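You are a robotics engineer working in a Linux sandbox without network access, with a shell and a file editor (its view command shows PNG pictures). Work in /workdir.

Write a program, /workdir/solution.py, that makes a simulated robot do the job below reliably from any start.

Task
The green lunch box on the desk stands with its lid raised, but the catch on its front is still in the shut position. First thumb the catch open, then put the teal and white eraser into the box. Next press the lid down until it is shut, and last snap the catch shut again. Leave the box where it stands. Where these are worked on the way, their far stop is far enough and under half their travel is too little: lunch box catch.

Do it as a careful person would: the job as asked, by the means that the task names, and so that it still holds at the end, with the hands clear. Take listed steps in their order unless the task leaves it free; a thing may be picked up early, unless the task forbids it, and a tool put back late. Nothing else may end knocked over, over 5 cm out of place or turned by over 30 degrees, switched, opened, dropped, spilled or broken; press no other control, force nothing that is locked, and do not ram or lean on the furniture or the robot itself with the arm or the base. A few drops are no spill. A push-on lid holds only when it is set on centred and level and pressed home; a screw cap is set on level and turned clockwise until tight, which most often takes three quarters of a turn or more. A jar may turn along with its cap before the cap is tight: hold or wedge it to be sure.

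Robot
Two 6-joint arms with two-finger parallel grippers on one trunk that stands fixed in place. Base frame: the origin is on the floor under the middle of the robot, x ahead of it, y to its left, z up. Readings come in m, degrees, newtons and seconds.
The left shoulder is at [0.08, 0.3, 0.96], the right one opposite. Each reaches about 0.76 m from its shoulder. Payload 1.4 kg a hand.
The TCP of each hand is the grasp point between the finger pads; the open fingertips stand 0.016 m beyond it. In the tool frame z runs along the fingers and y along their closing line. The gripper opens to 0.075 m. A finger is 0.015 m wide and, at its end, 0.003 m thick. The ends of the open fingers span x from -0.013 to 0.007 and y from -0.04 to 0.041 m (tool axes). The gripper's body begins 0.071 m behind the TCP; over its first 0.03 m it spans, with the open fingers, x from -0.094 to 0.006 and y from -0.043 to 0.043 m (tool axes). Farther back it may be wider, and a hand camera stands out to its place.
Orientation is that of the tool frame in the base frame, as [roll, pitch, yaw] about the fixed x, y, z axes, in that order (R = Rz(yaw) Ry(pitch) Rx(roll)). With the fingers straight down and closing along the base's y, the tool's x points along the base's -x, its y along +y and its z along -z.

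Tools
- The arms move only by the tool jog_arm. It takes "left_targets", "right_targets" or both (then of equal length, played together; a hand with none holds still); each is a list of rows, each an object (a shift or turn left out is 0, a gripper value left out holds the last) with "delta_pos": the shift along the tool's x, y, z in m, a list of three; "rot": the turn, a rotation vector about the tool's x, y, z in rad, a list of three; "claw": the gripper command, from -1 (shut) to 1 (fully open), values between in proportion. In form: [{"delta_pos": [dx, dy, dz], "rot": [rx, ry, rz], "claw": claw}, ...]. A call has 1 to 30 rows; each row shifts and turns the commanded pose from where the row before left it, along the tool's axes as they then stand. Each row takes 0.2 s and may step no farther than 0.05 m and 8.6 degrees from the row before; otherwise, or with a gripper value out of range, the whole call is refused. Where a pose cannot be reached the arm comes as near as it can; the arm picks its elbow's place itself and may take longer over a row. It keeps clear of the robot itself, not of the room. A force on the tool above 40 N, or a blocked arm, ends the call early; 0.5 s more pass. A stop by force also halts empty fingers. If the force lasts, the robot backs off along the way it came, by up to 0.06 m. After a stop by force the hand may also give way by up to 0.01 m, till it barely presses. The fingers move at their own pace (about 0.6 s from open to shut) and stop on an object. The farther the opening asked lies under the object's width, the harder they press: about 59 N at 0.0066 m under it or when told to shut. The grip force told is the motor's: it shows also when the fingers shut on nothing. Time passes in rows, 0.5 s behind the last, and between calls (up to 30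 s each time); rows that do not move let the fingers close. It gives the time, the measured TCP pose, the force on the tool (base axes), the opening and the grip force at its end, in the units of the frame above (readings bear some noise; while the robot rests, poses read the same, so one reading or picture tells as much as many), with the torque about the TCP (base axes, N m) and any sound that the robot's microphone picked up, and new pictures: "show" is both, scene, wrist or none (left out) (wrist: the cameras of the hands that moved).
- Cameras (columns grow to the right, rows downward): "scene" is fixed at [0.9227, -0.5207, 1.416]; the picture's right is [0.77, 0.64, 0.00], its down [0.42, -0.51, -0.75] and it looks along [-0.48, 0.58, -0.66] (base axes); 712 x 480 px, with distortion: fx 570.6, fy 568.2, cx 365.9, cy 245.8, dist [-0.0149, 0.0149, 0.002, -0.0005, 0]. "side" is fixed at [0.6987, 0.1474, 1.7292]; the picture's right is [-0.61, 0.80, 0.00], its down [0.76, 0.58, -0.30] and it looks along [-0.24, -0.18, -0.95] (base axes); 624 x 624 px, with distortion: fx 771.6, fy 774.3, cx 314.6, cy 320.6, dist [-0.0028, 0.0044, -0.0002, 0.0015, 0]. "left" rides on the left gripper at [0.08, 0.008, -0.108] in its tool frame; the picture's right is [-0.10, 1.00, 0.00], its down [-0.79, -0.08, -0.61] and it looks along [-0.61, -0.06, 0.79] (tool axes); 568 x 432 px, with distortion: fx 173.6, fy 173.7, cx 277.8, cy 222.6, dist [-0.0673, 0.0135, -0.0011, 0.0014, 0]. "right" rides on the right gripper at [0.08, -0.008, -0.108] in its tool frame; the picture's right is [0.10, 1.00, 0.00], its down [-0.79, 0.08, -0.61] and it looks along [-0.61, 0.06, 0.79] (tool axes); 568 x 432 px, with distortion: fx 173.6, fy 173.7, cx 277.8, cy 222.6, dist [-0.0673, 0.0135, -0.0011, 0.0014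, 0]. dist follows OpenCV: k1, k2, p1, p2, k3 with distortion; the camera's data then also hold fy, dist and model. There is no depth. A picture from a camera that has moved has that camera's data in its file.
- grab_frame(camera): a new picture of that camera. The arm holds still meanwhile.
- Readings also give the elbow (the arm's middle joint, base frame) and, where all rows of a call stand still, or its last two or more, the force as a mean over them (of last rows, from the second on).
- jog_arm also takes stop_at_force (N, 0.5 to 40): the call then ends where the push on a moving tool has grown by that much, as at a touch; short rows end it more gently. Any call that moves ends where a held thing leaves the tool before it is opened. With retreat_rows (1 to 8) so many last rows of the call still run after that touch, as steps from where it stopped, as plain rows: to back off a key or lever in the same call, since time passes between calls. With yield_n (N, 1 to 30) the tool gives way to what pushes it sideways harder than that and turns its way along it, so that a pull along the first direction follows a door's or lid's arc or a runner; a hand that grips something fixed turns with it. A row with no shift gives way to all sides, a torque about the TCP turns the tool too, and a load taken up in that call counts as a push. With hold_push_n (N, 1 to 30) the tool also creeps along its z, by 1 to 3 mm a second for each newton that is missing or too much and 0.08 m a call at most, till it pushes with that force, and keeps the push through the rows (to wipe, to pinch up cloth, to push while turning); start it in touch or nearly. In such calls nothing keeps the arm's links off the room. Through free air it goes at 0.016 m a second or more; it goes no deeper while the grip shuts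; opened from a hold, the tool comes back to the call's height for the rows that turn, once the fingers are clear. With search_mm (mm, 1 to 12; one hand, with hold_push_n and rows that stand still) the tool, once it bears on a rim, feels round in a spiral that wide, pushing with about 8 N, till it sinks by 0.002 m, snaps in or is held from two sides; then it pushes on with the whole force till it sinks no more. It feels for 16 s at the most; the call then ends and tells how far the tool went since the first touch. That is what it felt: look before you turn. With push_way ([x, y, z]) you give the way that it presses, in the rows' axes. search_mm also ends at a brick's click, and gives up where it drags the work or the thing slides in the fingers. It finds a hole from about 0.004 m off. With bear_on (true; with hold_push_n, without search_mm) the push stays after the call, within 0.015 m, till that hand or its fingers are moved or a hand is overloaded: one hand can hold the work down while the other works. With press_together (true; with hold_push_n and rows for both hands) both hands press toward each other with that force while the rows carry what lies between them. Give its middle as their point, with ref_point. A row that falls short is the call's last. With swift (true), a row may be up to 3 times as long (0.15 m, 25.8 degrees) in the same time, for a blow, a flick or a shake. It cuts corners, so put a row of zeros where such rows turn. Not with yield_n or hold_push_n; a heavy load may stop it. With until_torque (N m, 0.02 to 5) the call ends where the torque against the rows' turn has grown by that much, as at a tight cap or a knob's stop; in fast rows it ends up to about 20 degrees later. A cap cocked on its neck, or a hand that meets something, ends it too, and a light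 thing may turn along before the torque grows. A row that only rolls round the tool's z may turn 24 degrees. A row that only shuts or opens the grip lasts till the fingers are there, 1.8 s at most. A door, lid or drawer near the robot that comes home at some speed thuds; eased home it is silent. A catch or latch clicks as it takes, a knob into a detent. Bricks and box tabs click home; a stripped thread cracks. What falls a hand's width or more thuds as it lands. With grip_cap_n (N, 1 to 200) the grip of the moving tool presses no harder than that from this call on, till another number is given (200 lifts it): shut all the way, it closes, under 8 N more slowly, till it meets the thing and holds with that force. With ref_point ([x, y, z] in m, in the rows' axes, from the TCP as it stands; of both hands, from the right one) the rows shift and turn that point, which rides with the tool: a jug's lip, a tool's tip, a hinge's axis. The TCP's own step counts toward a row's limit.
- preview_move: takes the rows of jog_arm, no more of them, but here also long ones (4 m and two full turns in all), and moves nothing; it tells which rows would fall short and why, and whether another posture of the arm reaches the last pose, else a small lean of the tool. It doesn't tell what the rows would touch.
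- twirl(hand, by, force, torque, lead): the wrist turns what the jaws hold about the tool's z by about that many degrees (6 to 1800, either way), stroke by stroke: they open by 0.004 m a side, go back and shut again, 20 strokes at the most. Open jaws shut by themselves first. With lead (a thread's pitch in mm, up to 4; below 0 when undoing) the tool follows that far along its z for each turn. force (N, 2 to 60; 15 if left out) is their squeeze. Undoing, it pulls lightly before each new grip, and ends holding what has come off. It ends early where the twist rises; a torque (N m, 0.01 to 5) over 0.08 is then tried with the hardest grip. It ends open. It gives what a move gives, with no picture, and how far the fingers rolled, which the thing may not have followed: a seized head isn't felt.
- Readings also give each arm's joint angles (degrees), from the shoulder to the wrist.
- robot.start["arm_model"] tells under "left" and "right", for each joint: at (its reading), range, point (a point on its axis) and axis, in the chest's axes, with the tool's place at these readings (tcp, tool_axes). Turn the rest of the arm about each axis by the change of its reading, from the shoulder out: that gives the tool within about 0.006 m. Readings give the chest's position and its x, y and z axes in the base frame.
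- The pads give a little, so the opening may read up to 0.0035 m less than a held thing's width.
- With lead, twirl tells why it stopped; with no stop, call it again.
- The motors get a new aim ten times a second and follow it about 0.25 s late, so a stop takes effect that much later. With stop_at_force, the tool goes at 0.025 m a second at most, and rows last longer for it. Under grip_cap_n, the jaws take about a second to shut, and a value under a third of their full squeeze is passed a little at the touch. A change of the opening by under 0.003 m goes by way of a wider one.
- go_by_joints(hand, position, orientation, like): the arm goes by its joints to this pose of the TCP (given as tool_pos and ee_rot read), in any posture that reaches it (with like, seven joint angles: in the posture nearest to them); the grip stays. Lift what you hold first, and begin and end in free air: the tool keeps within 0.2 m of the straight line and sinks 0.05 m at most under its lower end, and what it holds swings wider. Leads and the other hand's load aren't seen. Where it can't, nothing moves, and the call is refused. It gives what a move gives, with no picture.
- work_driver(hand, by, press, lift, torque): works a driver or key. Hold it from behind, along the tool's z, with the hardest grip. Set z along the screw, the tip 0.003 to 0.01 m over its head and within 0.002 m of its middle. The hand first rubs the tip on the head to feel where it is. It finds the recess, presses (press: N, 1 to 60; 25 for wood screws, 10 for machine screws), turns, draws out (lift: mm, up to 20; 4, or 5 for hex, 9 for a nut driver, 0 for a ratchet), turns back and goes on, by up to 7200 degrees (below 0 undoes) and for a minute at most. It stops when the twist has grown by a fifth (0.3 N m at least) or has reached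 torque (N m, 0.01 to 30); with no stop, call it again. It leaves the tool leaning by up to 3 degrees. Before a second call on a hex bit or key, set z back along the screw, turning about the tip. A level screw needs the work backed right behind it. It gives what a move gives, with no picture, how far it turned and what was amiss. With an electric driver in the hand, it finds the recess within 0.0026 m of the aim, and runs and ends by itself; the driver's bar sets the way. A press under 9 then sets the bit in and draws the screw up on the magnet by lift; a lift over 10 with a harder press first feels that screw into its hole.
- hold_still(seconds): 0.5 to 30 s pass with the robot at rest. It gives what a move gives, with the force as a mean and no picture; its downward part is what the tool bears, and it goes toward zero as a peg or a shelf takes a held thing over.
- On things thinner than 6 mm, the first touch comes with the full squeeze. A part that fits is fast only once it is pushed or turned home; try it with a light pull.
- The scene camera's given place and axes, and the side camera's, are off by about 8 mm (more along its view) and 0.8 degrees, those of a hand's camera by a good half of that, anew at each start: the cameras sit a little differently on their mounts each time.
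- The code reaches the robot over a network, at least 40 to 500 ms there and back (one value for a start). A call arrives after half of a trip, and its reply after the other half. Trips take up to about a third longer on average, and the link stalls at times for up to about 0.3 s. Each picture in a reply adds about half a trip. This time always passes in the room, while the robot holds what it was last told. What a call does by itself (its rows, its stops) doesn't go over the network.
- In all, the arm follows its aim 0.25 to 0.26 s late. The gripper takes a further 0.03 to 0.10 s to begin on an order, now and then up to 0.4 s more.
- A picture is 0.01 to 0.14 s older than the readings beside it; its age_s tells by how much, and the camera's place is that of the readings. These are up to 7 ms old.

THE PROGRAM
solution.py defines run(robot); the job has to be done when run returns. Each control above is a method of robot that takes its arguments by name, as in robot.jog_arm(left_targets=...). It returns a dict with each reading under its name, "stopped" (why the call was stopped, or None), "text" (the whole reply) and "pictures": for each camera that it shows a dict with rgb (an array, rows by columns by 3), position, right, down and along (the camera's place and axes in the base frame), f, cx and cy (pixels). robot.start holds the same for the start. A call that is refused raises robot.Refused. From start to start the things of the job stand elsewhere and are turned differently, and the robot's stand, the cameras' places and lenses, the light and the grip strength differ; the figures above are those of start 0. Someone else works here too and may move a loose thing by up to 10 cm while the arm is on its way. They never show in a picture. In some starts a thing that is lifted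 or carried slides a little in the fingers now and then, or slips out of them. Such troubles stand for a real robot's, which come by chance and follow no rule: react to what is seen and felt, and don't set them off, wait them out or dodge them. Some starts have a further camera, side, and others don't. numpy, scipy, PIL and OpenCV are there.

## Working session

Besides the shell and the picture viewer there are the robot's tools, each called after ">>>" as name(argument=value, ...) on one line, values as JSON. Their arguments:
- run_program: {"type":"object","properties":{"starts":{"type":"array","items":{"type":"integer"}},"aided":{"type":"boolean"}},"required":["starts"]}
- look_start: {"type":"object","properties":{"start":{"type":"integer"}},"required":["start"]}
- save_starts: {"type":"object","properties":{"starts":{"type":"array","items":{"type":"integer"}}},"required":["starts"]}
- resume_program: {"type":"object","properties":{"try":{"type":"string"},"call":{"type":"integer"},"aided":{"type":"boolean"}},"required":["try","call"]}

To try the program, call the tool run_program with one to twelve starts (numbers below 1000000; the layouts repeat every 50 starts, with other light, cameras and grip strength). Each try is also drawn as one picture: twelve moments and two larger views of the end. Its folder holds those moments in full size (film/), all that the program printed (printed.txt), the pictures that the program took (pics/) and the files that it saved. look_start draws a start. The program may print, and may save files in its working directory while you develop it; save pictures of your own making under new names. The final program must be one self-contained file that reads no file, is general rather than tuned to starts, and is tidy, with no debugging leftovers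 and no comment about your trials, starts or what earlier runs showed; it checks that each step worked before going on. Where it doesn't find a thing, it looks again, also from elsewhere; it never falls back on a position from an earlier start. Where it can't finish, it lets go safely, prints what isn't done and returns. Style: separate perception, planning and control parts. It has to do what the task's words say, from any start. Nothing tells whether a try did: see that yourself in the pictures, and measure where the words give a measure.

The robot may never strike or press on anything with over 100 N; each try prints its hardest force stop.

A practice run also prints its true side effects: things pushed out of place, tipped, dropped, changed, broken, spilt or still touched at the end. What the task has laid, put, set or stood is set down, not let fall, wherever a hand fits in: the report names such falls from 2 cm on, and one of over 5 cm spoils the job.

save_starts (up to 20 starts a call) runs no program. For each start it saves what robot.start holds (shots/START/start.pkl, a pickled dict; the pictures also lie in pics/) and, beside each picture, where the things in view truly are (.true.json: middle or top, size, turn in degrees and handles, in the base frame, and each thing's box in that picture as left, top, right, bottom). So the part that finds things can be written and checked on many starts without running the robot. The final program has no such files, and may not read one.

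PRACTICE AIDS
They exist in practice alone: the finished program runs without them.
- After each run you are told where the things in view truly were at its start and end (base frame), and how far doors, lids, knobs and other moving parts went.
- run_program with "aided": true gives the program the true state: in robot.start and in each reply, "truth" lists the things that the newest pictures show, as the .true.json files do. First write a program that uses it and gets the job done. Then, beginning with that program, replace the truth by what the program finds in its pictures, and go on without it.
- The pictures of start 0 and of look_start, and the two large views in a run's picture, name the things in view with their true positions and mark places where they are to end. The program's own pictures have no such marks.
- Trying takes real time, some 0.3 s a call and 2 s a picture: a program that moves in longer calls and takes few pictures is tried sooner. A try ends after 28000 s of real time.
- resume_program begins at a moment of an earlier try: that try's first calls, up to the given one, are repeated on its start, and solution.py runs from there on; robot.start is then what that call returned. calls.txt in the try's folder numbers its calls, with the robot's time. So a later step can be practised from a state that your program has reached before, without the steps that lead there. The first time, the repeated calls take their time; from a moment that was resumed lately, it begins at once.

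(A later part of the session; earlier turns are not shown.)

```bash
cd /workdir && wc -l src/*.py dev/* && cat src/1_models.py
```

```text
   265 src/1_models.py
   480 src/2_perception.py
   408 src/3_planning.py
   152 src/4_control.py
   253 src/5_task.py
     1 dev/build.sh
    12 dev/crop.py
    13 dev/crop2.py
     6 dev/data.py
    63 dev/dbg.py
    17 dev/e1.py
    10 dev/e2.py
    12 dev/e3.py
    19 dev/e4.py
    14 dev/e5.py
    22 dev/e6.py
    23 dev/g.pkl
    34 dev/kin.py
    30 dev/lib0.py
    70 dev/lib1.py
  3730 dev/m1.png
     1 dev/mk.sh
    15 dev/mont.py
     9 dev/summ.py
    18 dev/t1.py
    14 dev/t10.py
    12 dev/t2.py
    31 dev/t3.py
    13 dev/t4.py
    24 dev/t5.py
    51 dev/t6.py
    11 dev/t7.py
    11 dev/t8.py
    12 dev/t9.py
     2 dev/tr.sh
    11 dev/u1.py
    14 dev/u10.py
     8 dev/u2.py
    11 dev/u3.py
    11 dev/u4.py
    16 dev/u5.py
     9 dev/u6.py
    17 dev/u7.py
     9 dev/u8.py
     7 dev/u9.py
    87 dev/vis0.py
  6058 total
"""Open the lunch box's catch, put the eraser in, shut the lid and snap the catch shut.

Lengths are in metres, angles in degrees and forces in newtons. The box frame has its
origin on the desk under the middle of the box, x toward the hinge, y left and z up.
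"""
import functools
import itertools
from typing import NamedTuple

import cv2
import numpy as np
from scipy.ndimage import gaussian_filter1d, map_coordinates
from scipy.spatial.distance import cdist
from scipy.spatial.transform import Rotation

SIDES = ("left", "right")
UP = np.array([0.0, 0.0, 1.0])


class GiveUp(Exception):
    """The job cannot be carried on safely."""


# --------------------------------------------------------------------------------------
# Geometry
# --------------------------------------------------------------------------------------

def turn(vector):
    """Rotation matrix of a rotation vector in radians."""
    return cv2.Rodrigues(np.array(vector, float))[0]


def turn_vector(matrix):
    return Rotation.from_matrix(matrix).as_rotvec()


def squared(matrix):
    """The rotation nearest to a matrix of rounded axes."""
    return Rotation.from_matrix(matrix).as_matrix()


def about_y(angle):
    return turn([0.0, np.radians(angle), 0.0])


def about_z(angle):
    return turn([0.0, 0.0, np.radians(angle)])


def aim(azimuth, tilt, roll=0.0):
    """Tool axes with the fingers leaning by tilt from straight down toward azimuth."""
    return about_z(azimuth) @ about_y(180.0 - tilt) @ about_z(roll)


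def unit(vectors):
    return vectors / (np.linalg.norm(vectors, axis=-1, keepdims=True) + 1e-12)


def millimetres(*values):
    return np.array(values, float) / 1000.0


class Pose:
    """A rigid placement: origin p and axes R."""

    def __init__(self, p, R):
        self.p, self.R = np.array(p, float), R

    @classmethod
    def putting(cls, point, target, R):
        """The pose with axes R that puts its own point at target."""
        return cls(target - R @ point, R)

    def __matmul__(self, other):
        return Pose(self.out(other.p), self.R @ other.R)

    def out(self, points):
        return np.asarray(points) @ self.R.T + self.p

    def into(self, points):
        return (points - self.p) @ self.R

    def inverse(self):
        return Pose(-self.p @ self.R, self.R.T)

    def shifted(self, shift):
        return Pose(self.p + shift, self.R)

    def nudged(self, change):
        """Shifted by change[:3] and turned about its origin by change[3:] radians."""
        return Pose(self.p + change[:3], turn(change[3:]) @ self.R)

    def toward(self, other, share):
        swing = turn(share * turn_vector(other.R @ self.R.T))
        return Pose(self.p + share * (other.p - self.p), swing @ self.R)

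    def gap(self, other):
        """Distance and angle to another pose."""
        angle = np.linalg.norm(turn_vector(other.R @ self.R.T))
        return np.linalg.norm(other.p - self.p), np.degrees(angle)


def cuboid(low, high):
    return np.array(list(itertools.product(*zip(low, high))), float)


def rounded_ring(half_x, half_y, radius, z):
    """Points along a level rectangle with round corners."""
    points = []
    for quarter, (sx, sy) in enumerate([(1, 1), (-1, 1), (-1, -1), (1, -1)]):
        for angle in np.radians(90 * quarter + np.linspace(0, 90, 7)):
            points.append([sx * (half_x - radius) + radius * np.cos(angle),
                           sy * (half_y - radius) + radius * np.sin(angle), z])
    return np.array(points)


# --------------------------------------------------------------------------------------
# Models of the things and of the robot
# --------------------------------------------------------------------------------------

DESK_HEIGHT = 0.76
FLOOR, RIM, LID_TOP = millimetres(2.5, 43, 74)
HINGE, PIVOT = millimetres(71, 0, 44), millimetres(-72, 0, 30)
LID_TRAVEL, CATCH_TRAVEL = 105.0, 80.0
BODY = np.vstack([rounded_ring(69, 105, 25, 43), rounded_ring(62.9, 98.9, 24, 6),
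                  rounded_ring(60, 96, 20, 0)]) / 1000
LID_PARTS = [np.vstack([rounded_ring(68.5, 105, 25, 45.2), rounded_ring(65.6, 102, 22, 68.2),
                        rounded_ring(58, 94.4, 19, 73.8)]) / 1000 - millimetres(1.2, 0, 0),
             cuboid((-75.3, -32.7, 47.2), (-66, 32.7, 52.2)) / 1000]
CATCH_PARTS = [cuboid((-78, -15.8, 28), (-76, 15.8, 59.4)) / 1000,
               cuboid((-85.8, -15.8, 57.4), (-71.2, 15.8, 59.4)) / 1000]

ERASER_LENGTH, ERASER_WIDTH, ERASER_HEIGHT = millimetres(62, 22, 12)
SLEEVE_FROM, SLEEVE_TO = millimetres(-30.5, 9.5)

FULL_OPENING = 0.075
TIP = millimetres(1, 0, 15)
FINGER_EDGES = [(millimetres(-3.8, -0.5, 14.8), millimetres(-44.6, 1.7, -28), 14),
                (millimetres(6, 2.7, 13.8), millimetres(5.8, 7.5, -12.1), 6),
                (millimetres(5.8, 7.5, -12.1), millimetres(7, 24.4, -55.2), 10)]


def lid_pose(angle):
    return Pose.putting(HINGE, HINGE, about_y(angle))


def catch_pose(angle):
    return Pose.putting(PIVOT, PIVOT, about_y(-angle))


def box_solids(lid, catch):
    """Corners of the convex parts of the box, in the box frame."""
    lid, catch = lid_pose(lid), catch_pose(catch)
    return [BODY] + [lid.out(p) for p in LID_PARTS] + [catch.out(p) for p in CATCH_PARTS]


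def beads(first, last, count):
    """Spheres (x, y, z, radius) strung between two that are given in millimetres."""
    return np.linspace(first, last, count) / 1000


FINGER = np.vstack([beads((3, 1.5, 14, 2), (2, 4, -12, 4), 6),
                    beads((1, 5, -18, 5), (-4, 12, -58, 12), 5),
                    beads((-3, 1.5, 14, 2), (-43, 3, -28, 3), 8),
                    beads((-46, 5, -35, 5), (-72, 12, -60, 12), 4),
                    beads((-15, 5, -18, 5), (-40, 12, -58, 12), 4)])
PALM = np.vstack([beads((x, -41, z, 9), (x, 41, z, 9), 6) for x in (-89, 1) for z in (-73, -97)]
                 + [beads((-68, y, -84, 17), (-20, y, -84, 17), 3) for y in (-33, 33)])
WRIST = np.vstack([millimetres(-84, 0, -115, 22), beads((-44, 0, -125, 34), (-44, 0, -230, 50), 4)])
CAMERA_STALK = np.vstack([beads((-10, 0, -120, 8), (70, 0, -118, 8), 6),
                          millimetres(87, 0, -117, 20)])


def finger_spheres(opening):
    finger = FINGER + [0, opening / 2, 0, 0]
    return [finger, finger * [1, -1, 1, 1]]


def placed(pose, spheres):
    return np.c_[pose.out(spheres[:, :3]), spheres[:, 3]]


class Chain:
    """Kinematics of one arm: a swivel, three parallel hinges, a wrist yaw and a roll."""

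    JOINTS = [0, 1, 3, 4, 5, 6]

    def __init__(self, start, side):
        model = start["arm_model"][side]
        chest = Pose(start["chest position"], np.array(start["chest axes"]).T)
        self.side = side
        self.zero = np.array(model["at"])[self.JOINTS]
        self.limits = np.array(model["range"])[self.JOINTS]
        self.axes = unit(np.array(model["axis"])[self.JOINTS] @ chest.R.T)
        self.points = chest.out(np.array(model["point"])[self.JOINTS])
        self.tool = chest @ Pose(model["tcp"], squared(np.array(model["tool_axes"]).T))

        hinge, yaw, roll = self.axes[[1, 4, 5]]
        self.wrist = self.points[5] + roll * ((self.points[4] - self.points[5]) @ roll)
        self.plane = squared(np.array([yaw, hinge, np.cross(yaw, hinge)]).T)
        self.yaw_offset = np.arcsin(-roll @ hinge)
        self.roll_axes = self.tool.R.T @ self.plane @ turn([self.yaw_offset, 0, 0])

    def frames(self, q):
        """The tool's pose, and each joint's axis with a point on it."""
        R, p, axes, points = np.eye(3), np.zeros(3), [], []
        for axis, point, angle in zip(self.axes, self.points, np.radians(q - self.zero)):
            axes.append(R @ axis)
            points.append(R @ point + p)
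            R = R @ turn(axis * angle)
            p = points[-1] - R @ point
        return Pose(p, R) @ self.tool, np.array(axes), np.array(points)

    def forward(self, q):
        return self.frames(q)[0]

    def inverse(self, pose):
        """Joint angles for a pose; out of reach, the elbow comes out straight."""
        base, wrist = self.points[0], pose.out(self.tool.into(self.wrist))
        swivel = np.radians(self.azimuth(wrist) - self.azimuth(self.wrist))
        unswivel = turn([0, 0, -swivel])
        M = self.plane.T @ unswivel @ pose.R @ self.roll_axes
        pitch, roll = np.arctan2(M[0, 2], M[2, 2]), np.arctan2(M[1, 0], M[1, 1])
        yaw = np.arcsin(np.clip(-M[1, 2], -1, 1)) - self.yaw_offset

        points = np.vstack([self.points[1:4], self.wrist, unswivel @ (wrist - base) + base])
        shoulder, elbow, cuff, rest, goal = points @ self.plane @ [1j, 0, 1]
        upper, fore = elbow - shoulder, cuff - elbow
        span = goal - (rest - cuff) * np.exp(1j * pitch) - shoulder
        cosine = (abs(span) ** 2 - abs(upper) ** 2 - abs(fore) ** 2) / (2 * abs(upper * fore))
        bend = np.arccos(np.clip(cosine, -1, 1)) - np.angle(fore / upper)
        lean = np.angle(span / (upper + fore * np.exp(1j * bend)))
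        return self.zero + np.degrees([swivel * self.axes[0, 2], lean, bend,
                                       pitch - lean - bend, yaw, roll])

    def spare(self, q):
        """How far each joint is from its nearer limit."""
        return np.minimum(q - self.limits[:, 0], self.limits[:, 1] - q)

    def tip_levers(self, q):
        """Joint torques per newton at the fingertips."""
        tool, axes, points = self.frames(q)
        return np.cross(axes, tool.out(TIP) - points)

    def link_spheres(self, q):
        """Spheres along the upper arm, the forearm and the motor that stands off the wrist."""
        tool, axes, points = self.frames(q)
        wrist = tool.out(self.tool.into(self.wrist))
        ends = [points[1:3], points[2:4], (wrist, wrist + 0.07 * axes[4])]
        share = np.arange(6)[:, None] / 5
        return [np.c_[a + share * (b - a), np.full(6, 0.038)] for a, b in ends]

    def azimuth(self, point):
        """Bearing of a point from the arm's base."""
        x, y = point[:2] - self.points[0, :2]
        return np.degrees(np.arctan2(y, x))

    def read_tool(self, reading):
        axes = Rotation.from_euler("xyz", reading[self.side + "_ee_rot"], degrees=True)
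        return Pose(reading[self.side + "_tool_pos"], axes.as_matrix())

    def read_joints(self, reading):
        return self.inverse(self.read_tool(reading))
```

```bash
cd /workdir && cat src/2_perception.py
```

```text
# --------------------------------------------------------------------------------------
# Perception
# --------------------------------------------------------------------------------------

def tint(rgb, colour):
    """How green or teal each pixel is: in grey levels, and relative to its brightness."""
    r, g, b = np.moveaxis(rgb.astype(np.float32), -1, 0)
    if colour == "green":
        strength = g - np.maximum(r, b)
    else:
        strength = g - r - 1.5 * np.maximum(0, np.abs(b - g) - 0.15 * g)
    return strength, strength / (g + 15)


class View:
    """One picture with its lens, its stated pose and the arms' readings."""

    def __init__(self, name, picture, joints, openings):
        self.name, self.joints, self.openings = name, joints, openings
        self.rgb = picture["rgb"]
        axes = np.array([picture["right"], picture["down"], picture["along"]]).T
        self.stated = Pose(picture["position"], squared(axes))
        self.focal = np.array([picture["f"], picture.get("fy", picture["f"])])
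        self.centre = np.array([picture["cx"], picture["cy"]])
        self.distortion = np.array(picture.get("dist", np.zeros(5)), float)
        self.tints = {colour: tint(self.rgb, colour) for colour in ("green", "teal")}
        self.free = np.ones(self.rgb.shape[:2], bool)

    def project(self, camera, points):
        """Pixels of points; those beside or behind the camera land outside the picture."""
        local = camera.into(points)
        depth = np.maximum(local[:, 2], np.hypot(local[:, 0], local[:, 1]) / 3.0 + 1e-6)
        x, y = local[:, 0] / depth, local[:, 1] / depth
        k1, k2, p1, p2, k3 = self.distortion
        r = x * x + y * y
        gain = 1 + r * (k1 + r * (k2 + r * k3))
        bent = np.c_[x * gain + 2 * p1 * x * y + p2 * (r + 2 * x * x),
                     y * gain + 2 * p2 * x * y + p1 * (r + 2 * y * y)]
        return bent * self.focal + self.centre

    def paint(self, camera, solids):
        """Mask of the pixels that convex solids cover."""
        mask = np.zeros(self.free.shape, np.uint8)
        for corners in solids:
            if camera.into(corners)[:, 2].max() > 0.01:
                pixels = np.round(16 * self.project(camera, corners)).astype(np.int32)
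                cv2.fillConvexPoly(mask, cv2.convexHull(pixels), 1, shift=4)
        return mask.view(bool)

    def shows(self, pixels):
        """Which pixels lie in the picture and are not covered by the robot."""
        return map_coordinates(self.free, pixels.T[::-1], order=0)


def cross_sections(image, pixels, normals, offsets):
    at = pixels[:, None] + offsets[None, :, None] * normals[:, None]
    return map_coordinates(image, [at[..., 1], at[..., 0]], order=1, cval=np.nan)


def normals_of(pixels, further):
    along = unit(further - pixels)
    return np.c_[along[:, 1], -along[:, 0]]


def peak_offsets(slope, score, offsets):
    """Sub-pixel place of the slope's peak where each row scores best, and that score."""
    rows, best = np.arange(len(slope)), np.clip(score.argmax(1), 1, len(offsets) - 2)
    a, b, c = slope[rows, best - 1], slope[rows, best], slope[rows, best + 1]
    share = np.clip(0.5 * (a - c) / np.minimum(a - 2 * b + c, -1e-6), -1, 1)
    return offsets[best] + share * (offsets[1] - offsets[0]), score[rows, best]


def robust_step(residuals, x, prior, covariance, free, noise, outlier):
    """One Gauss-Newton step on x[free] under a Gaussian prior: state, covariance, rest."""
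    r, spread = residuals(x), np.sqrt(np.diag(covariance))
    J = np.zeros((len(r), len(x)))
    for k in free:
        J[:, k] = (residuals(x + 0.01 * spread[k] * np.eye(len(x))[k]) - r) / 0.01
    information = np.linalg.inv(covariance / np.outer(spread, spread))
    step = np.zeros(len(x))
    for _ in range(5):
        weight = 1 / (1 + ((r + J @ step) / outlier) ** 2) / noise ** 2
        after = np.linalg.inv(J.T @ (J * weight[:, None]) + information)
        step = -after @ (J.T @ (weight * r) + information @ ((x - prior) / spread))
    return x + step * spread, after * np.outer(spread, spread), r + J @ step


class Outline:
    """Points along the silhouette of a union of convex solids, as a camera sees it."""

    SPACING = 4.0

    def __init__(self, view, camera, solids):
        samples, fences = [], []
        for corners in solids:
            rays = unit(corners - camera.p)
            ahead = unit(rays.mean(0))
            down = unit(np.cross(ahead, camera.R[:, 0]))
            flat = rays @ np.array([np.cross(down, ahead), down, ahead]).T
            flat = flat[:, :2] / np.maximum(flat[:, 2:], 0.02)
            first = cv2.convexHull(flat.astype(np.float32), returnPoints=False).ravel()
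            second = np.roll(first, -1)
            fence = np.cross(rays[first], rays[second])
            length = np.r_[0, np.cumsum(np.linalg.norm(fence, axis=1) * view.focal[0])]
            at = np.arange(self.SPACING / 2, length[-1], self.SPACING)
            k = np.searchsorted(length, at) - 1
            samples.append((first[k], second[k], (at - length[k]) / np.diff(length)[k]))
            fences.append(unit(fence))
        starts = np.cumsum([0] + [len(corners) for corners in solids])
        self.first = np.concatenate([s[0] + n for s, n in zip(samples, starts)])
        self.second = np.concatenate([s[1] + n for s, n in zip(samples, starts)])
        self.share = np.concatenate([s[2] for s in samples])
        owner = np.repeat(np.arange(len(solids)), [len(s[0]) for s in samples])
        points = self.points(solids)
        keep, rays = view.shows(view.project(camera, points)), unit(points - camera.p)
        for k, fence in enumerate(fences):
            keep &= (owner == k) | ((rays @ fence.T).min(1) < -1.0 / view.focal[0])
        self.keep(keep)
        self.count = keep.sum()

    def keep(self, chosen):
        self.first, self.second = self.first[chosen], self.second[chosen]
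        self.share = self.share[chosen]

    def points(self, solids, further=0.0):
        corners, share = np.vstack(solids), self.share[:, None] + further
        return corners[self.first] * (1 - share) + corners[self.second] * share

    def match(self, view, camera, solids, colour, reach):
        """Keep the points that have the colour's edge within reach, and note the edges."""
        pixels = view.project(camera, self.points(solids))
        normals = normals_of(pixels, view.project(camera, self.points(solids, 0.01)))
        offsets = np.arange(-reach - 3, reach + 3.01, 0.5)
        strength, relative = (cross_sections(image, pixels, normals, offsets)
                              for image in view.tints[colour])
        slope = -gaussian_filter1d(np.nan_to_num(strength), 1.5, axis=1, order=1)[:, 6:-6]
        inside, outside, offsets = relative[:, :-12], relative[:, 12:], offsets[6:-6]
        level = 0.1 if colour == "green" else 0.16
        border = (inside > level) & (outside < level) & (inside - outside > 0.1)
        score = border * slope * np.exp(-0.5 * (offsets / reach) ** 2)
        found, score = peak_offsets(slope, score, offsets)
        edges = pixels + found[:, None] * normals
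        good = (score > 0.7) & view.shows(edges)
        self.keep(good)
        self.edges, self.normals = edges[good], normals[good]

    def misses(self, view, camera, solids):
        pixels = view.project(camera, self.points(solids))
        return ((pixels - self.edges) * self.normals).sum(1)


def finger_edge_points(opening, further=0.0):
    points = np.vstack([a + (b - a) * (np.linspace(0.08, 0.92, count)[:, None] + further)
                        for a, b, count in FINGER_EDGES]) + [0, opening / 2, 0]
    return np.vstack([points, points * [1, -1, 1]])


def calibrate_mount(views, stated):
    """A hand camera's pose in its tool frame, from its fingers at several openings."""
    points = [finger_edge_points(view.openings[view.name]) for view in views]
    images = [np.sqrt(view.rgb.astype(np.float32) + 5) for view in views]

    def finger_slopes(k, camera, offsets):
        view = views[k]
        pixels = view.project(camera, points[k])
        further = finger_edge_points(view.openings[view.name], 0.01)
        normals = normals_of(pixels, view.project(camera, further))
        slopes = np.nan_to_num(np.linalg.norm(
            [[gaussian_filter1d(cross_sections(image[..., c], pixels, normals, offsets),
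                                1.5, axis=1, order=1) for c in range(3)]
             for image in images], axis=1))
        background = np.median(np.delete(slopes, k, axis=0), axis=0)
        return pixels, normals, slopes[k], np.maximum(slopes[k] - background, 0)

    offsets = np.arange(-45, 45.01, 0.5)
    grid = np.array(list(itertools.product(np.arange(-0.016, 0.0161, 0.001), repeat=3)))
    score = np.zeros(len(grid))
    for k, view in enumerate(views):
        pixels, normals, _, own = finger_slopes(k, stated, offsets)
        rates = np.array([((view.project(stated.shifted(shift), points[k]) - pixels)
                           * normals).sum(1) / 0.001 for shift in 0.001 * np.eye(3)])
        index = np.clip(np.round(2 * (grid @ rates - offsets[0])), 0, len(offsets) - 1)
        score += (own / (own + 0.15))[np.arange(len(own)), index.astype(int)].mean(1)

    x = np.r_[grid[score.argmax()], 0, 0, 0]
    covariance = np.diag([0.005] * 3 + [0.005] * 3) ** 2
    offsets = np.arange(-5, 5.01, 0.5)
    for _ in range(5):
        marks = []
        for k in range(len(views)):
            pixels, normals, slope, own = finger_slopes(k, stated.nudged(x), offsets)
            found, score = peak_offsets(slope, own * np.exp(-0.5 * (offsets / 2.5) ** 2),
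                                        offsets)
            marks.append((pixels + found[:, None] * normals, normals, score > 0.04))

        def residuals(x):
            return np.concatenate(
                [((view.project(stated.nudged(x), at) - edges) * normals).sum(1)[good]
                 for view, at, (edges, normals, good) in zip(views, points, marks)])

        x = robust_step(residuals, x, np.zeros(6), covariance, range(6), 1.0, 0.7)[0]
    return stated.nudged(x)


class World:
    """A joint Gaussian estimate of the box, the eraser and the arms' and cameras' errors."""

    BOX, LID, CATCH, ERASER = [0, 1, 2, 3], 4, 5, [6, 7, 8]
    ERRORS = {"left": list(range(9, 18)), "right": list(range(18, 27)),
              "scene": list(range(27, 33)), "side": list(range(33, 39))}
    ARM_SPREAD = [0.7, 0.7, 0.7, 2.0, 2.0, 2.0, 0.003, 0.003, 0.003]
    CAMERA_SPREAD = [0.008, 0.008, 0.008, 0.012, 0.012, 0.012]

    def __init__(self, chains):
        self.chains, self.mounts = chains, {}
        self.eraser_section = (ERASER_WIDTH, ERASER_HEIGHT)
        self.x = np.zeros(39)
        self.x[2], self.x[self.LID] = DESK_HEIGHT, 75.0
        self.P = np.diag([0.05, 0.05, 0.004, 20, 10, 10, 0.05, 0.05, 20]
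                         + 2 * self.ARM_SPREAD + 2 * self.CAMERA_SPREAD) ** 2

    @property
    def lid(self):
        return self.x[self.LID]

    @property
    def catch(self):
        return self.x[self.CATCH]

    @property
    def desk(self):
        return self.x[2]

    @property
    def box_yaw(self):
        return self.x[3]

    @property
    def eraser_yaw(self):
        return self.x[8]

    def box(self, x=None):
        x = self.x if x is None else x
        return Pose(x[:3], about_z(x[3]))

    def eraser(self, x=None):
        x = self.x if x is None else x
        return Pose([x[6], x[7], x[2]], about_z(x[8]))

    def tool(self, side, q, x=None):
        """Where a tool truly is when its joints read q."""
        error = (self.x if x is None else x)[self.ERRORS[side]]
        return self.chains[side].forward(q + error[:6]).shifted(error[6:])

    def joints_for(self, side, pose):
        """The joint readings at which a tool truly has a pose."""
        error = self.x[self.ERRORS[side]]
        return self.chains[side].inverse(pose.shifted(-error[6:])) - error[:6]

    def camera(self, view, x=None):
        x = self.x if x is None else x
        if view.name in SIDES:
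            return self.tool(view.name, view.joints[view.name], x) @ self.mounts[view.name]
        return view.stated.nudged(x[self.ERRORS[view.name]])

    def in_box(self, points):
        """Whether points lie over the floor of the box."""
        return np.all(np.abs(self.box().into(points)[..., :2]) < (0.062, 0.098), axis=-1)

    def loosen(self, index, spread):
        self.P[index, index] += np.square(spread)

    def arm_moved(self, side, change):
        travel = np.abs(change)
        self.loosen(self.ERRORS[side], np.r_[0.05 + 0.01 * travel,
                                             np.full(3, 2e-4 + 1e-5 * travel.sum())])

    def box_touched(self):
        self.loosen(self.BOX, [0.004, 0.004, 0.0, 2.0])

    def mask_robot(self, view):
        """Mark the pixels in which an arm may hide the things."""
        parts, rim = [], np.vstack([np.eye(3), -np.eye(3)])
        for side in SIDES:
            tool = self.tool(side, view.joints[side])
            hand = finger_spheres(view.openings[side]) + [PALM, WRIST[1:3]]
            if side != view.name:
                hand += [WRIST, CAMERA_STALK]
                parts += self.chains[side].link_spheres(view.joints[side])
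            parts += [placed(tool, spheres) for spheres in hand]
        solids = [(part[:, None, :3] + (part[:, None, 3:] + 0.002) * rim).reshape(-1, 3)
                  for part in parts]
        view.free = ~view.paint(self.camera(view), solids)

    def box_shape(self, x, eye=None):
        box = self.box(x)
        return [box.out(corners) for corners in box_solids(x[self.LID], x[self.CATCH])]

    def sleeve_shape(self, x, eye):
        """The faces of the eraser's teal sleeve that are turned toward an eye."""
        width, height = self.eraser_section
        faces = [cuboid((SLEEVE_FROM, -width / 2, height), (SLEEVE_TO, width / 2, height))]
        across = self.eraser().into(eye)[1]
        if abs(across) > width:
            y = np.sign(across) * width / 2
            faces.append(cuboid((SLEEVE_FROM, y, 0), (SLEEVE_TO, y, height)))
        return [self.eraser(x).out(face) for face in faces]

    def fit(self, views, shape, colour, free, reaches):
        """Pull the estimate onto the colour's edges; gives each view's share of hits."""
        prior, covariance = self.x.copy(), self.P
        free = sorted(set(free).union(*(self.ERRORS[view.name] for view in views)))
        eyes = [self.camera(view).p for view in views]
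        for reach in reaches:
            outlines = []
            for view, eye in zip(views, eyes):
                camera, solids = self.camera(view), shape(self.x, eye)
                outlines.append(Outline(view, camera, solids))
                outlines[-1].match(view, camera, solids, colour, reach)

            def misses(x):
                return [outline.misses(view, self.camera(view, x), shape(x, eye))
                        for outline, view, eye in zip(outlines, views, eyes)]

            self.x, self.P, _ = robust_step(
                lambda x: np.concatenate(misses(x)), self.x, prior, covariance, free,
                max(1.0, reach / 3), 0.25 * reach)
        return [np.sum(np.abs(miss) < 1.5) / outline.count if outline.count >= 10 else np.nan
                for miss, outline in zip(misses(self.x), outlines)]

    def green_cover(self, views):
        """A function of the state that scores how well the box covers the green areas."""
        maps = []
        for view in views:
            camera = self.camera(view)
            area = (np.linalg.norm(camera.p - self.box().p) / view.focal[0]) ** 2
            worth = np.where(view.tints["green"][1] > 0.1, area, -0.7 * area) * view.free
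            maps.append((view, camera, worth))
        return lambda x: sum(worth[view.paint(camera, self.box_shape(x))].sum()
                             for view, camera, worth in maps)

    def scan(self, cover, index, values):
        """Set one number of the state to the value that covers best, if that is a gain."""
        trials = np.repeat(self.x[None], len(values) + 1, axis=0)
        trials[1:, index] = values
        self.x = max(trials, key=cover)

    def track_box(self, views, catch=False):
        """Update the estimate of a box that is about where it was; tells if it fits.

        The catch is small and easily hidden, so it is only looked at on request.
        """
        before = self.x.copy(), self.P.copy()
        self.loosen(self.BOX + [self.LID], [0.001, 0.001, 0.0, 0.3, 8.0])
        loose = self.P
        for view in views:
            self.mask_robot(view)
        self.scan(self.green_cover(views), self.LID, np.linspace(0, LID_TRAVEL, 15))
        free = self.BOX + [self.LID]
        hits = self.fit(views, self.box_shape, "green", free, (25, 18, 12, 8, 5, 3, 3, 2))
        if catch:
            self.scan(self.green_cover(views), self.CATCH, np.linspace(0, CATCH_TRAVEL, 17))
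            self.P = loose
            self.loosen(self.CATCH, 10.0)
            hits = self.fit(views, self.box_shape, "green", free + [self.CATCH], (4, 3, 2))
        self.x[self.LID] = np.clip(self.lid, 0, LID_TRAVEL)
        self.x[self.CATCH] = np.clip(self.catch, 0, CATCH_TRAVEL)
        self.P[self.CATCH, :] = self.P[:, self.CATCH] = 0.0
        self.P[self.CATCH, self.CATCH] = 1.0
        self.hits = hits
        seen = [share for share in hits if np.isfinite(share)]
        if seen and np.mean(seen) > 0.5:
            return True
        self.x, self.P = before
        return False

    def desk_grid(self, height, pitch):
        """Points of the work area on a level above the desk, as rows of a map."""
        x, y = np.meshgrid(np.arange(0.28, 0.82, pitch), np.arange(-0.55, 0.55, pitch),
                           indexing="ij")
        return np.dstack([x, y, np.full(x.shape, self.desk + height)])

    def from_above(self, view, grid, image, outside=0):
        """An image laid out on a level grid of points."""
        pixels = view.project(self.camera(view), grid.reshape(-1, 3)).astype(np.float32)
        return cv2.remap(image.astype(np.float32), pixels.reshape(*grid.shape[:2], 2), None,
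                         cv2.INTER_LINEAR, borderValue=float(outside))

    def find_box(self, views):
        """Search the whole work area for the box; tells if it was found."""
        before = self.x.copy(), self.P.copy()
        grid, votes = self.desk_grid(0.06, 0.01), 0.0
        for view in views:
            self.mask_robot(view)
            votes += self.from_above(view, grid, view.tints["green"][1] > 0.1)
        votes = cv2.GaussianBlur(votes, (0, 0), 5)
        for _ in range(3):
            cell = np.unravel_index(votes.argmax(), votes.shape)
            votes[np.linalg.norm(grid - grid[cell], axis=2) < 0.1] = 0
            self.x[[0, 1, 3]] = *grid[cell][:2], 0.0
            cover = self.green_cover(views)
            for size in (0.02, 0.01, 0.005):
                steps = size * np.arange(-4, 5)
                for index, scale in ((0, 1), (1, 1), (3, 500), (0, 1), (1, 1)):
                    self.scan(cover, index, self.x[index] + scale * steps)
                self.scan(cover, self.LID, np.linspace(0, LID_TRAVEL, 15))
            self.loosen(self.BOX, [0.02, 0.02, 0.0, 10.0])
            if self.track_box(views, catch=True):
                return True
            self.x, self.P = before[0].copy(), before[1].copy()
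        return False

    def eraser_sightings(self, view):
        """Places (score, x, y, yaw) where a view shows a teal sleeve with a white end."""
        self.mask_robot(view)
        pitch = 0.002
        grid = self.desk_grid(0.8 * ERASER_HEIGHT, pitch)
        teal, light = np.clip(view.tints["teal"][1], -0.15, 0.35), np.log(view.rgb.min(2) + 20.0)
        teal, light = (self.from_above(view, grid, image, np.median(image))
                       for image in (teal, light))
        _, patches, stats, _ = cv2.connectedComponentsWithStats(np.uint8(teal > 0.18))
        teal[(patches > 0) & (stats[patches, cv2.CC_STAT_AREA] * pitch ** 2 > 0.003)] = 0
        box = view.paint(self.camera(view), self.box_shape(self.x))
        free = (self.from_above(view, grid, view.free) > 0.5) & (
            (self.from_above(view, grid, box) < 0.5) | self.in_box(grid))
        span = pitch * np.arange(-24, 25)
        patch = np.dstack(np.meshgrid(span, span, indexing="ij"))
        best, best_yaw = np.zeros(free.shape), np.zeros(free.shape)
        for yaw in range(0, 360, 15):
            along, across = np.moveaxis(patch @ about_z(yaw)[:2, :2], -1, 0)
            beyond = np.maximum(np.abs(along) - ERASER_LENGTH / 2,
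                                np.abs(across) - ERASER_WIDTH / 2)
            sleeve = (beyond < 0) & (along < SLEEVE_TO)
            end = (beyond < -0.002) & (along > SLEEVE_TO + 0.002)
            around = (beyond > 0.004) & (beyond < 0.014)

            def mean(image, region):
                return cv2.filter2D(image, -1, (region / region.sum()).astype(np.float32))

            colour = mean(teal, sleeve) - np.maximum(mean(teal, around), mean(teal, end))
            white = mean(light, end) - 0.5 * (mean(light, sleeve) + mean(light, around))
            score = np.maximum(colour, 0) * np.clip(0.3 + 2 * white, 0, 1.5)
            best_yaw[score > best] = yaw
            best = np.maximum(best, score)
        best *= free
        sightings = []
        while best.max() > 0.1 and len(sightings) < 3:
            cell = np.unravel_index(best.argmax(), best.shape)
            sightings.append((best[cell], *grid[cell][:2], best_yaw[cell]))
            best[np.linalg.norm(grid - grid[cell], axis=2) < 0.05] = 0
        return sightings

    def track_eraser(self, view):
        """Update the estimate of an eraser that is about where it was; tells if it is."""
        for _, x, y, yaw in self.eraser_sightings(view):
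            if np.hypot(*(self.x[6:8] - (x, y))) < 0.03 and self.fit_eraser(view, x, y, yaw):
                return True
        return False

    def find_eraser(self, views):
        """Search the whole work area for the eraser; tells if it was found."""
        sightings = [(sighting, view) for view in views for sighting in self.eraser_sightings(view)]
        for (score, x, y, yaw), view in sorted(sightings, key=lambda pair: -pair[0][0]):
            if score > 0.17 and self.fit_eraser(view, x, y, yaw):
                return True
        return False

    def fit_eraser(self, view, x, y, yaw):
        """Refine a sighting by the sleeve's edges, and keep it if they fit."""
        before = self.x.copy(), self.P.copy()
        self.x[self.ERASER] = x, y, self.eraser_yaw + (yaw - self.eraser_yaw + 180) % 360 - 180
        self.P[self.ERASER, :] = self.P[:, self.ERASER] = 0.0
        self.loosen(self.ERASER, [0.01, 0.01, 15.0])
        self.hits = self.fit([view], self.sleeve_shape, "teal", self.ERASER, (8, 5, 4, 3, 2))
        if self.hits[0] > 0.45:
            return True
        self.x, self.P = before
        return False
```

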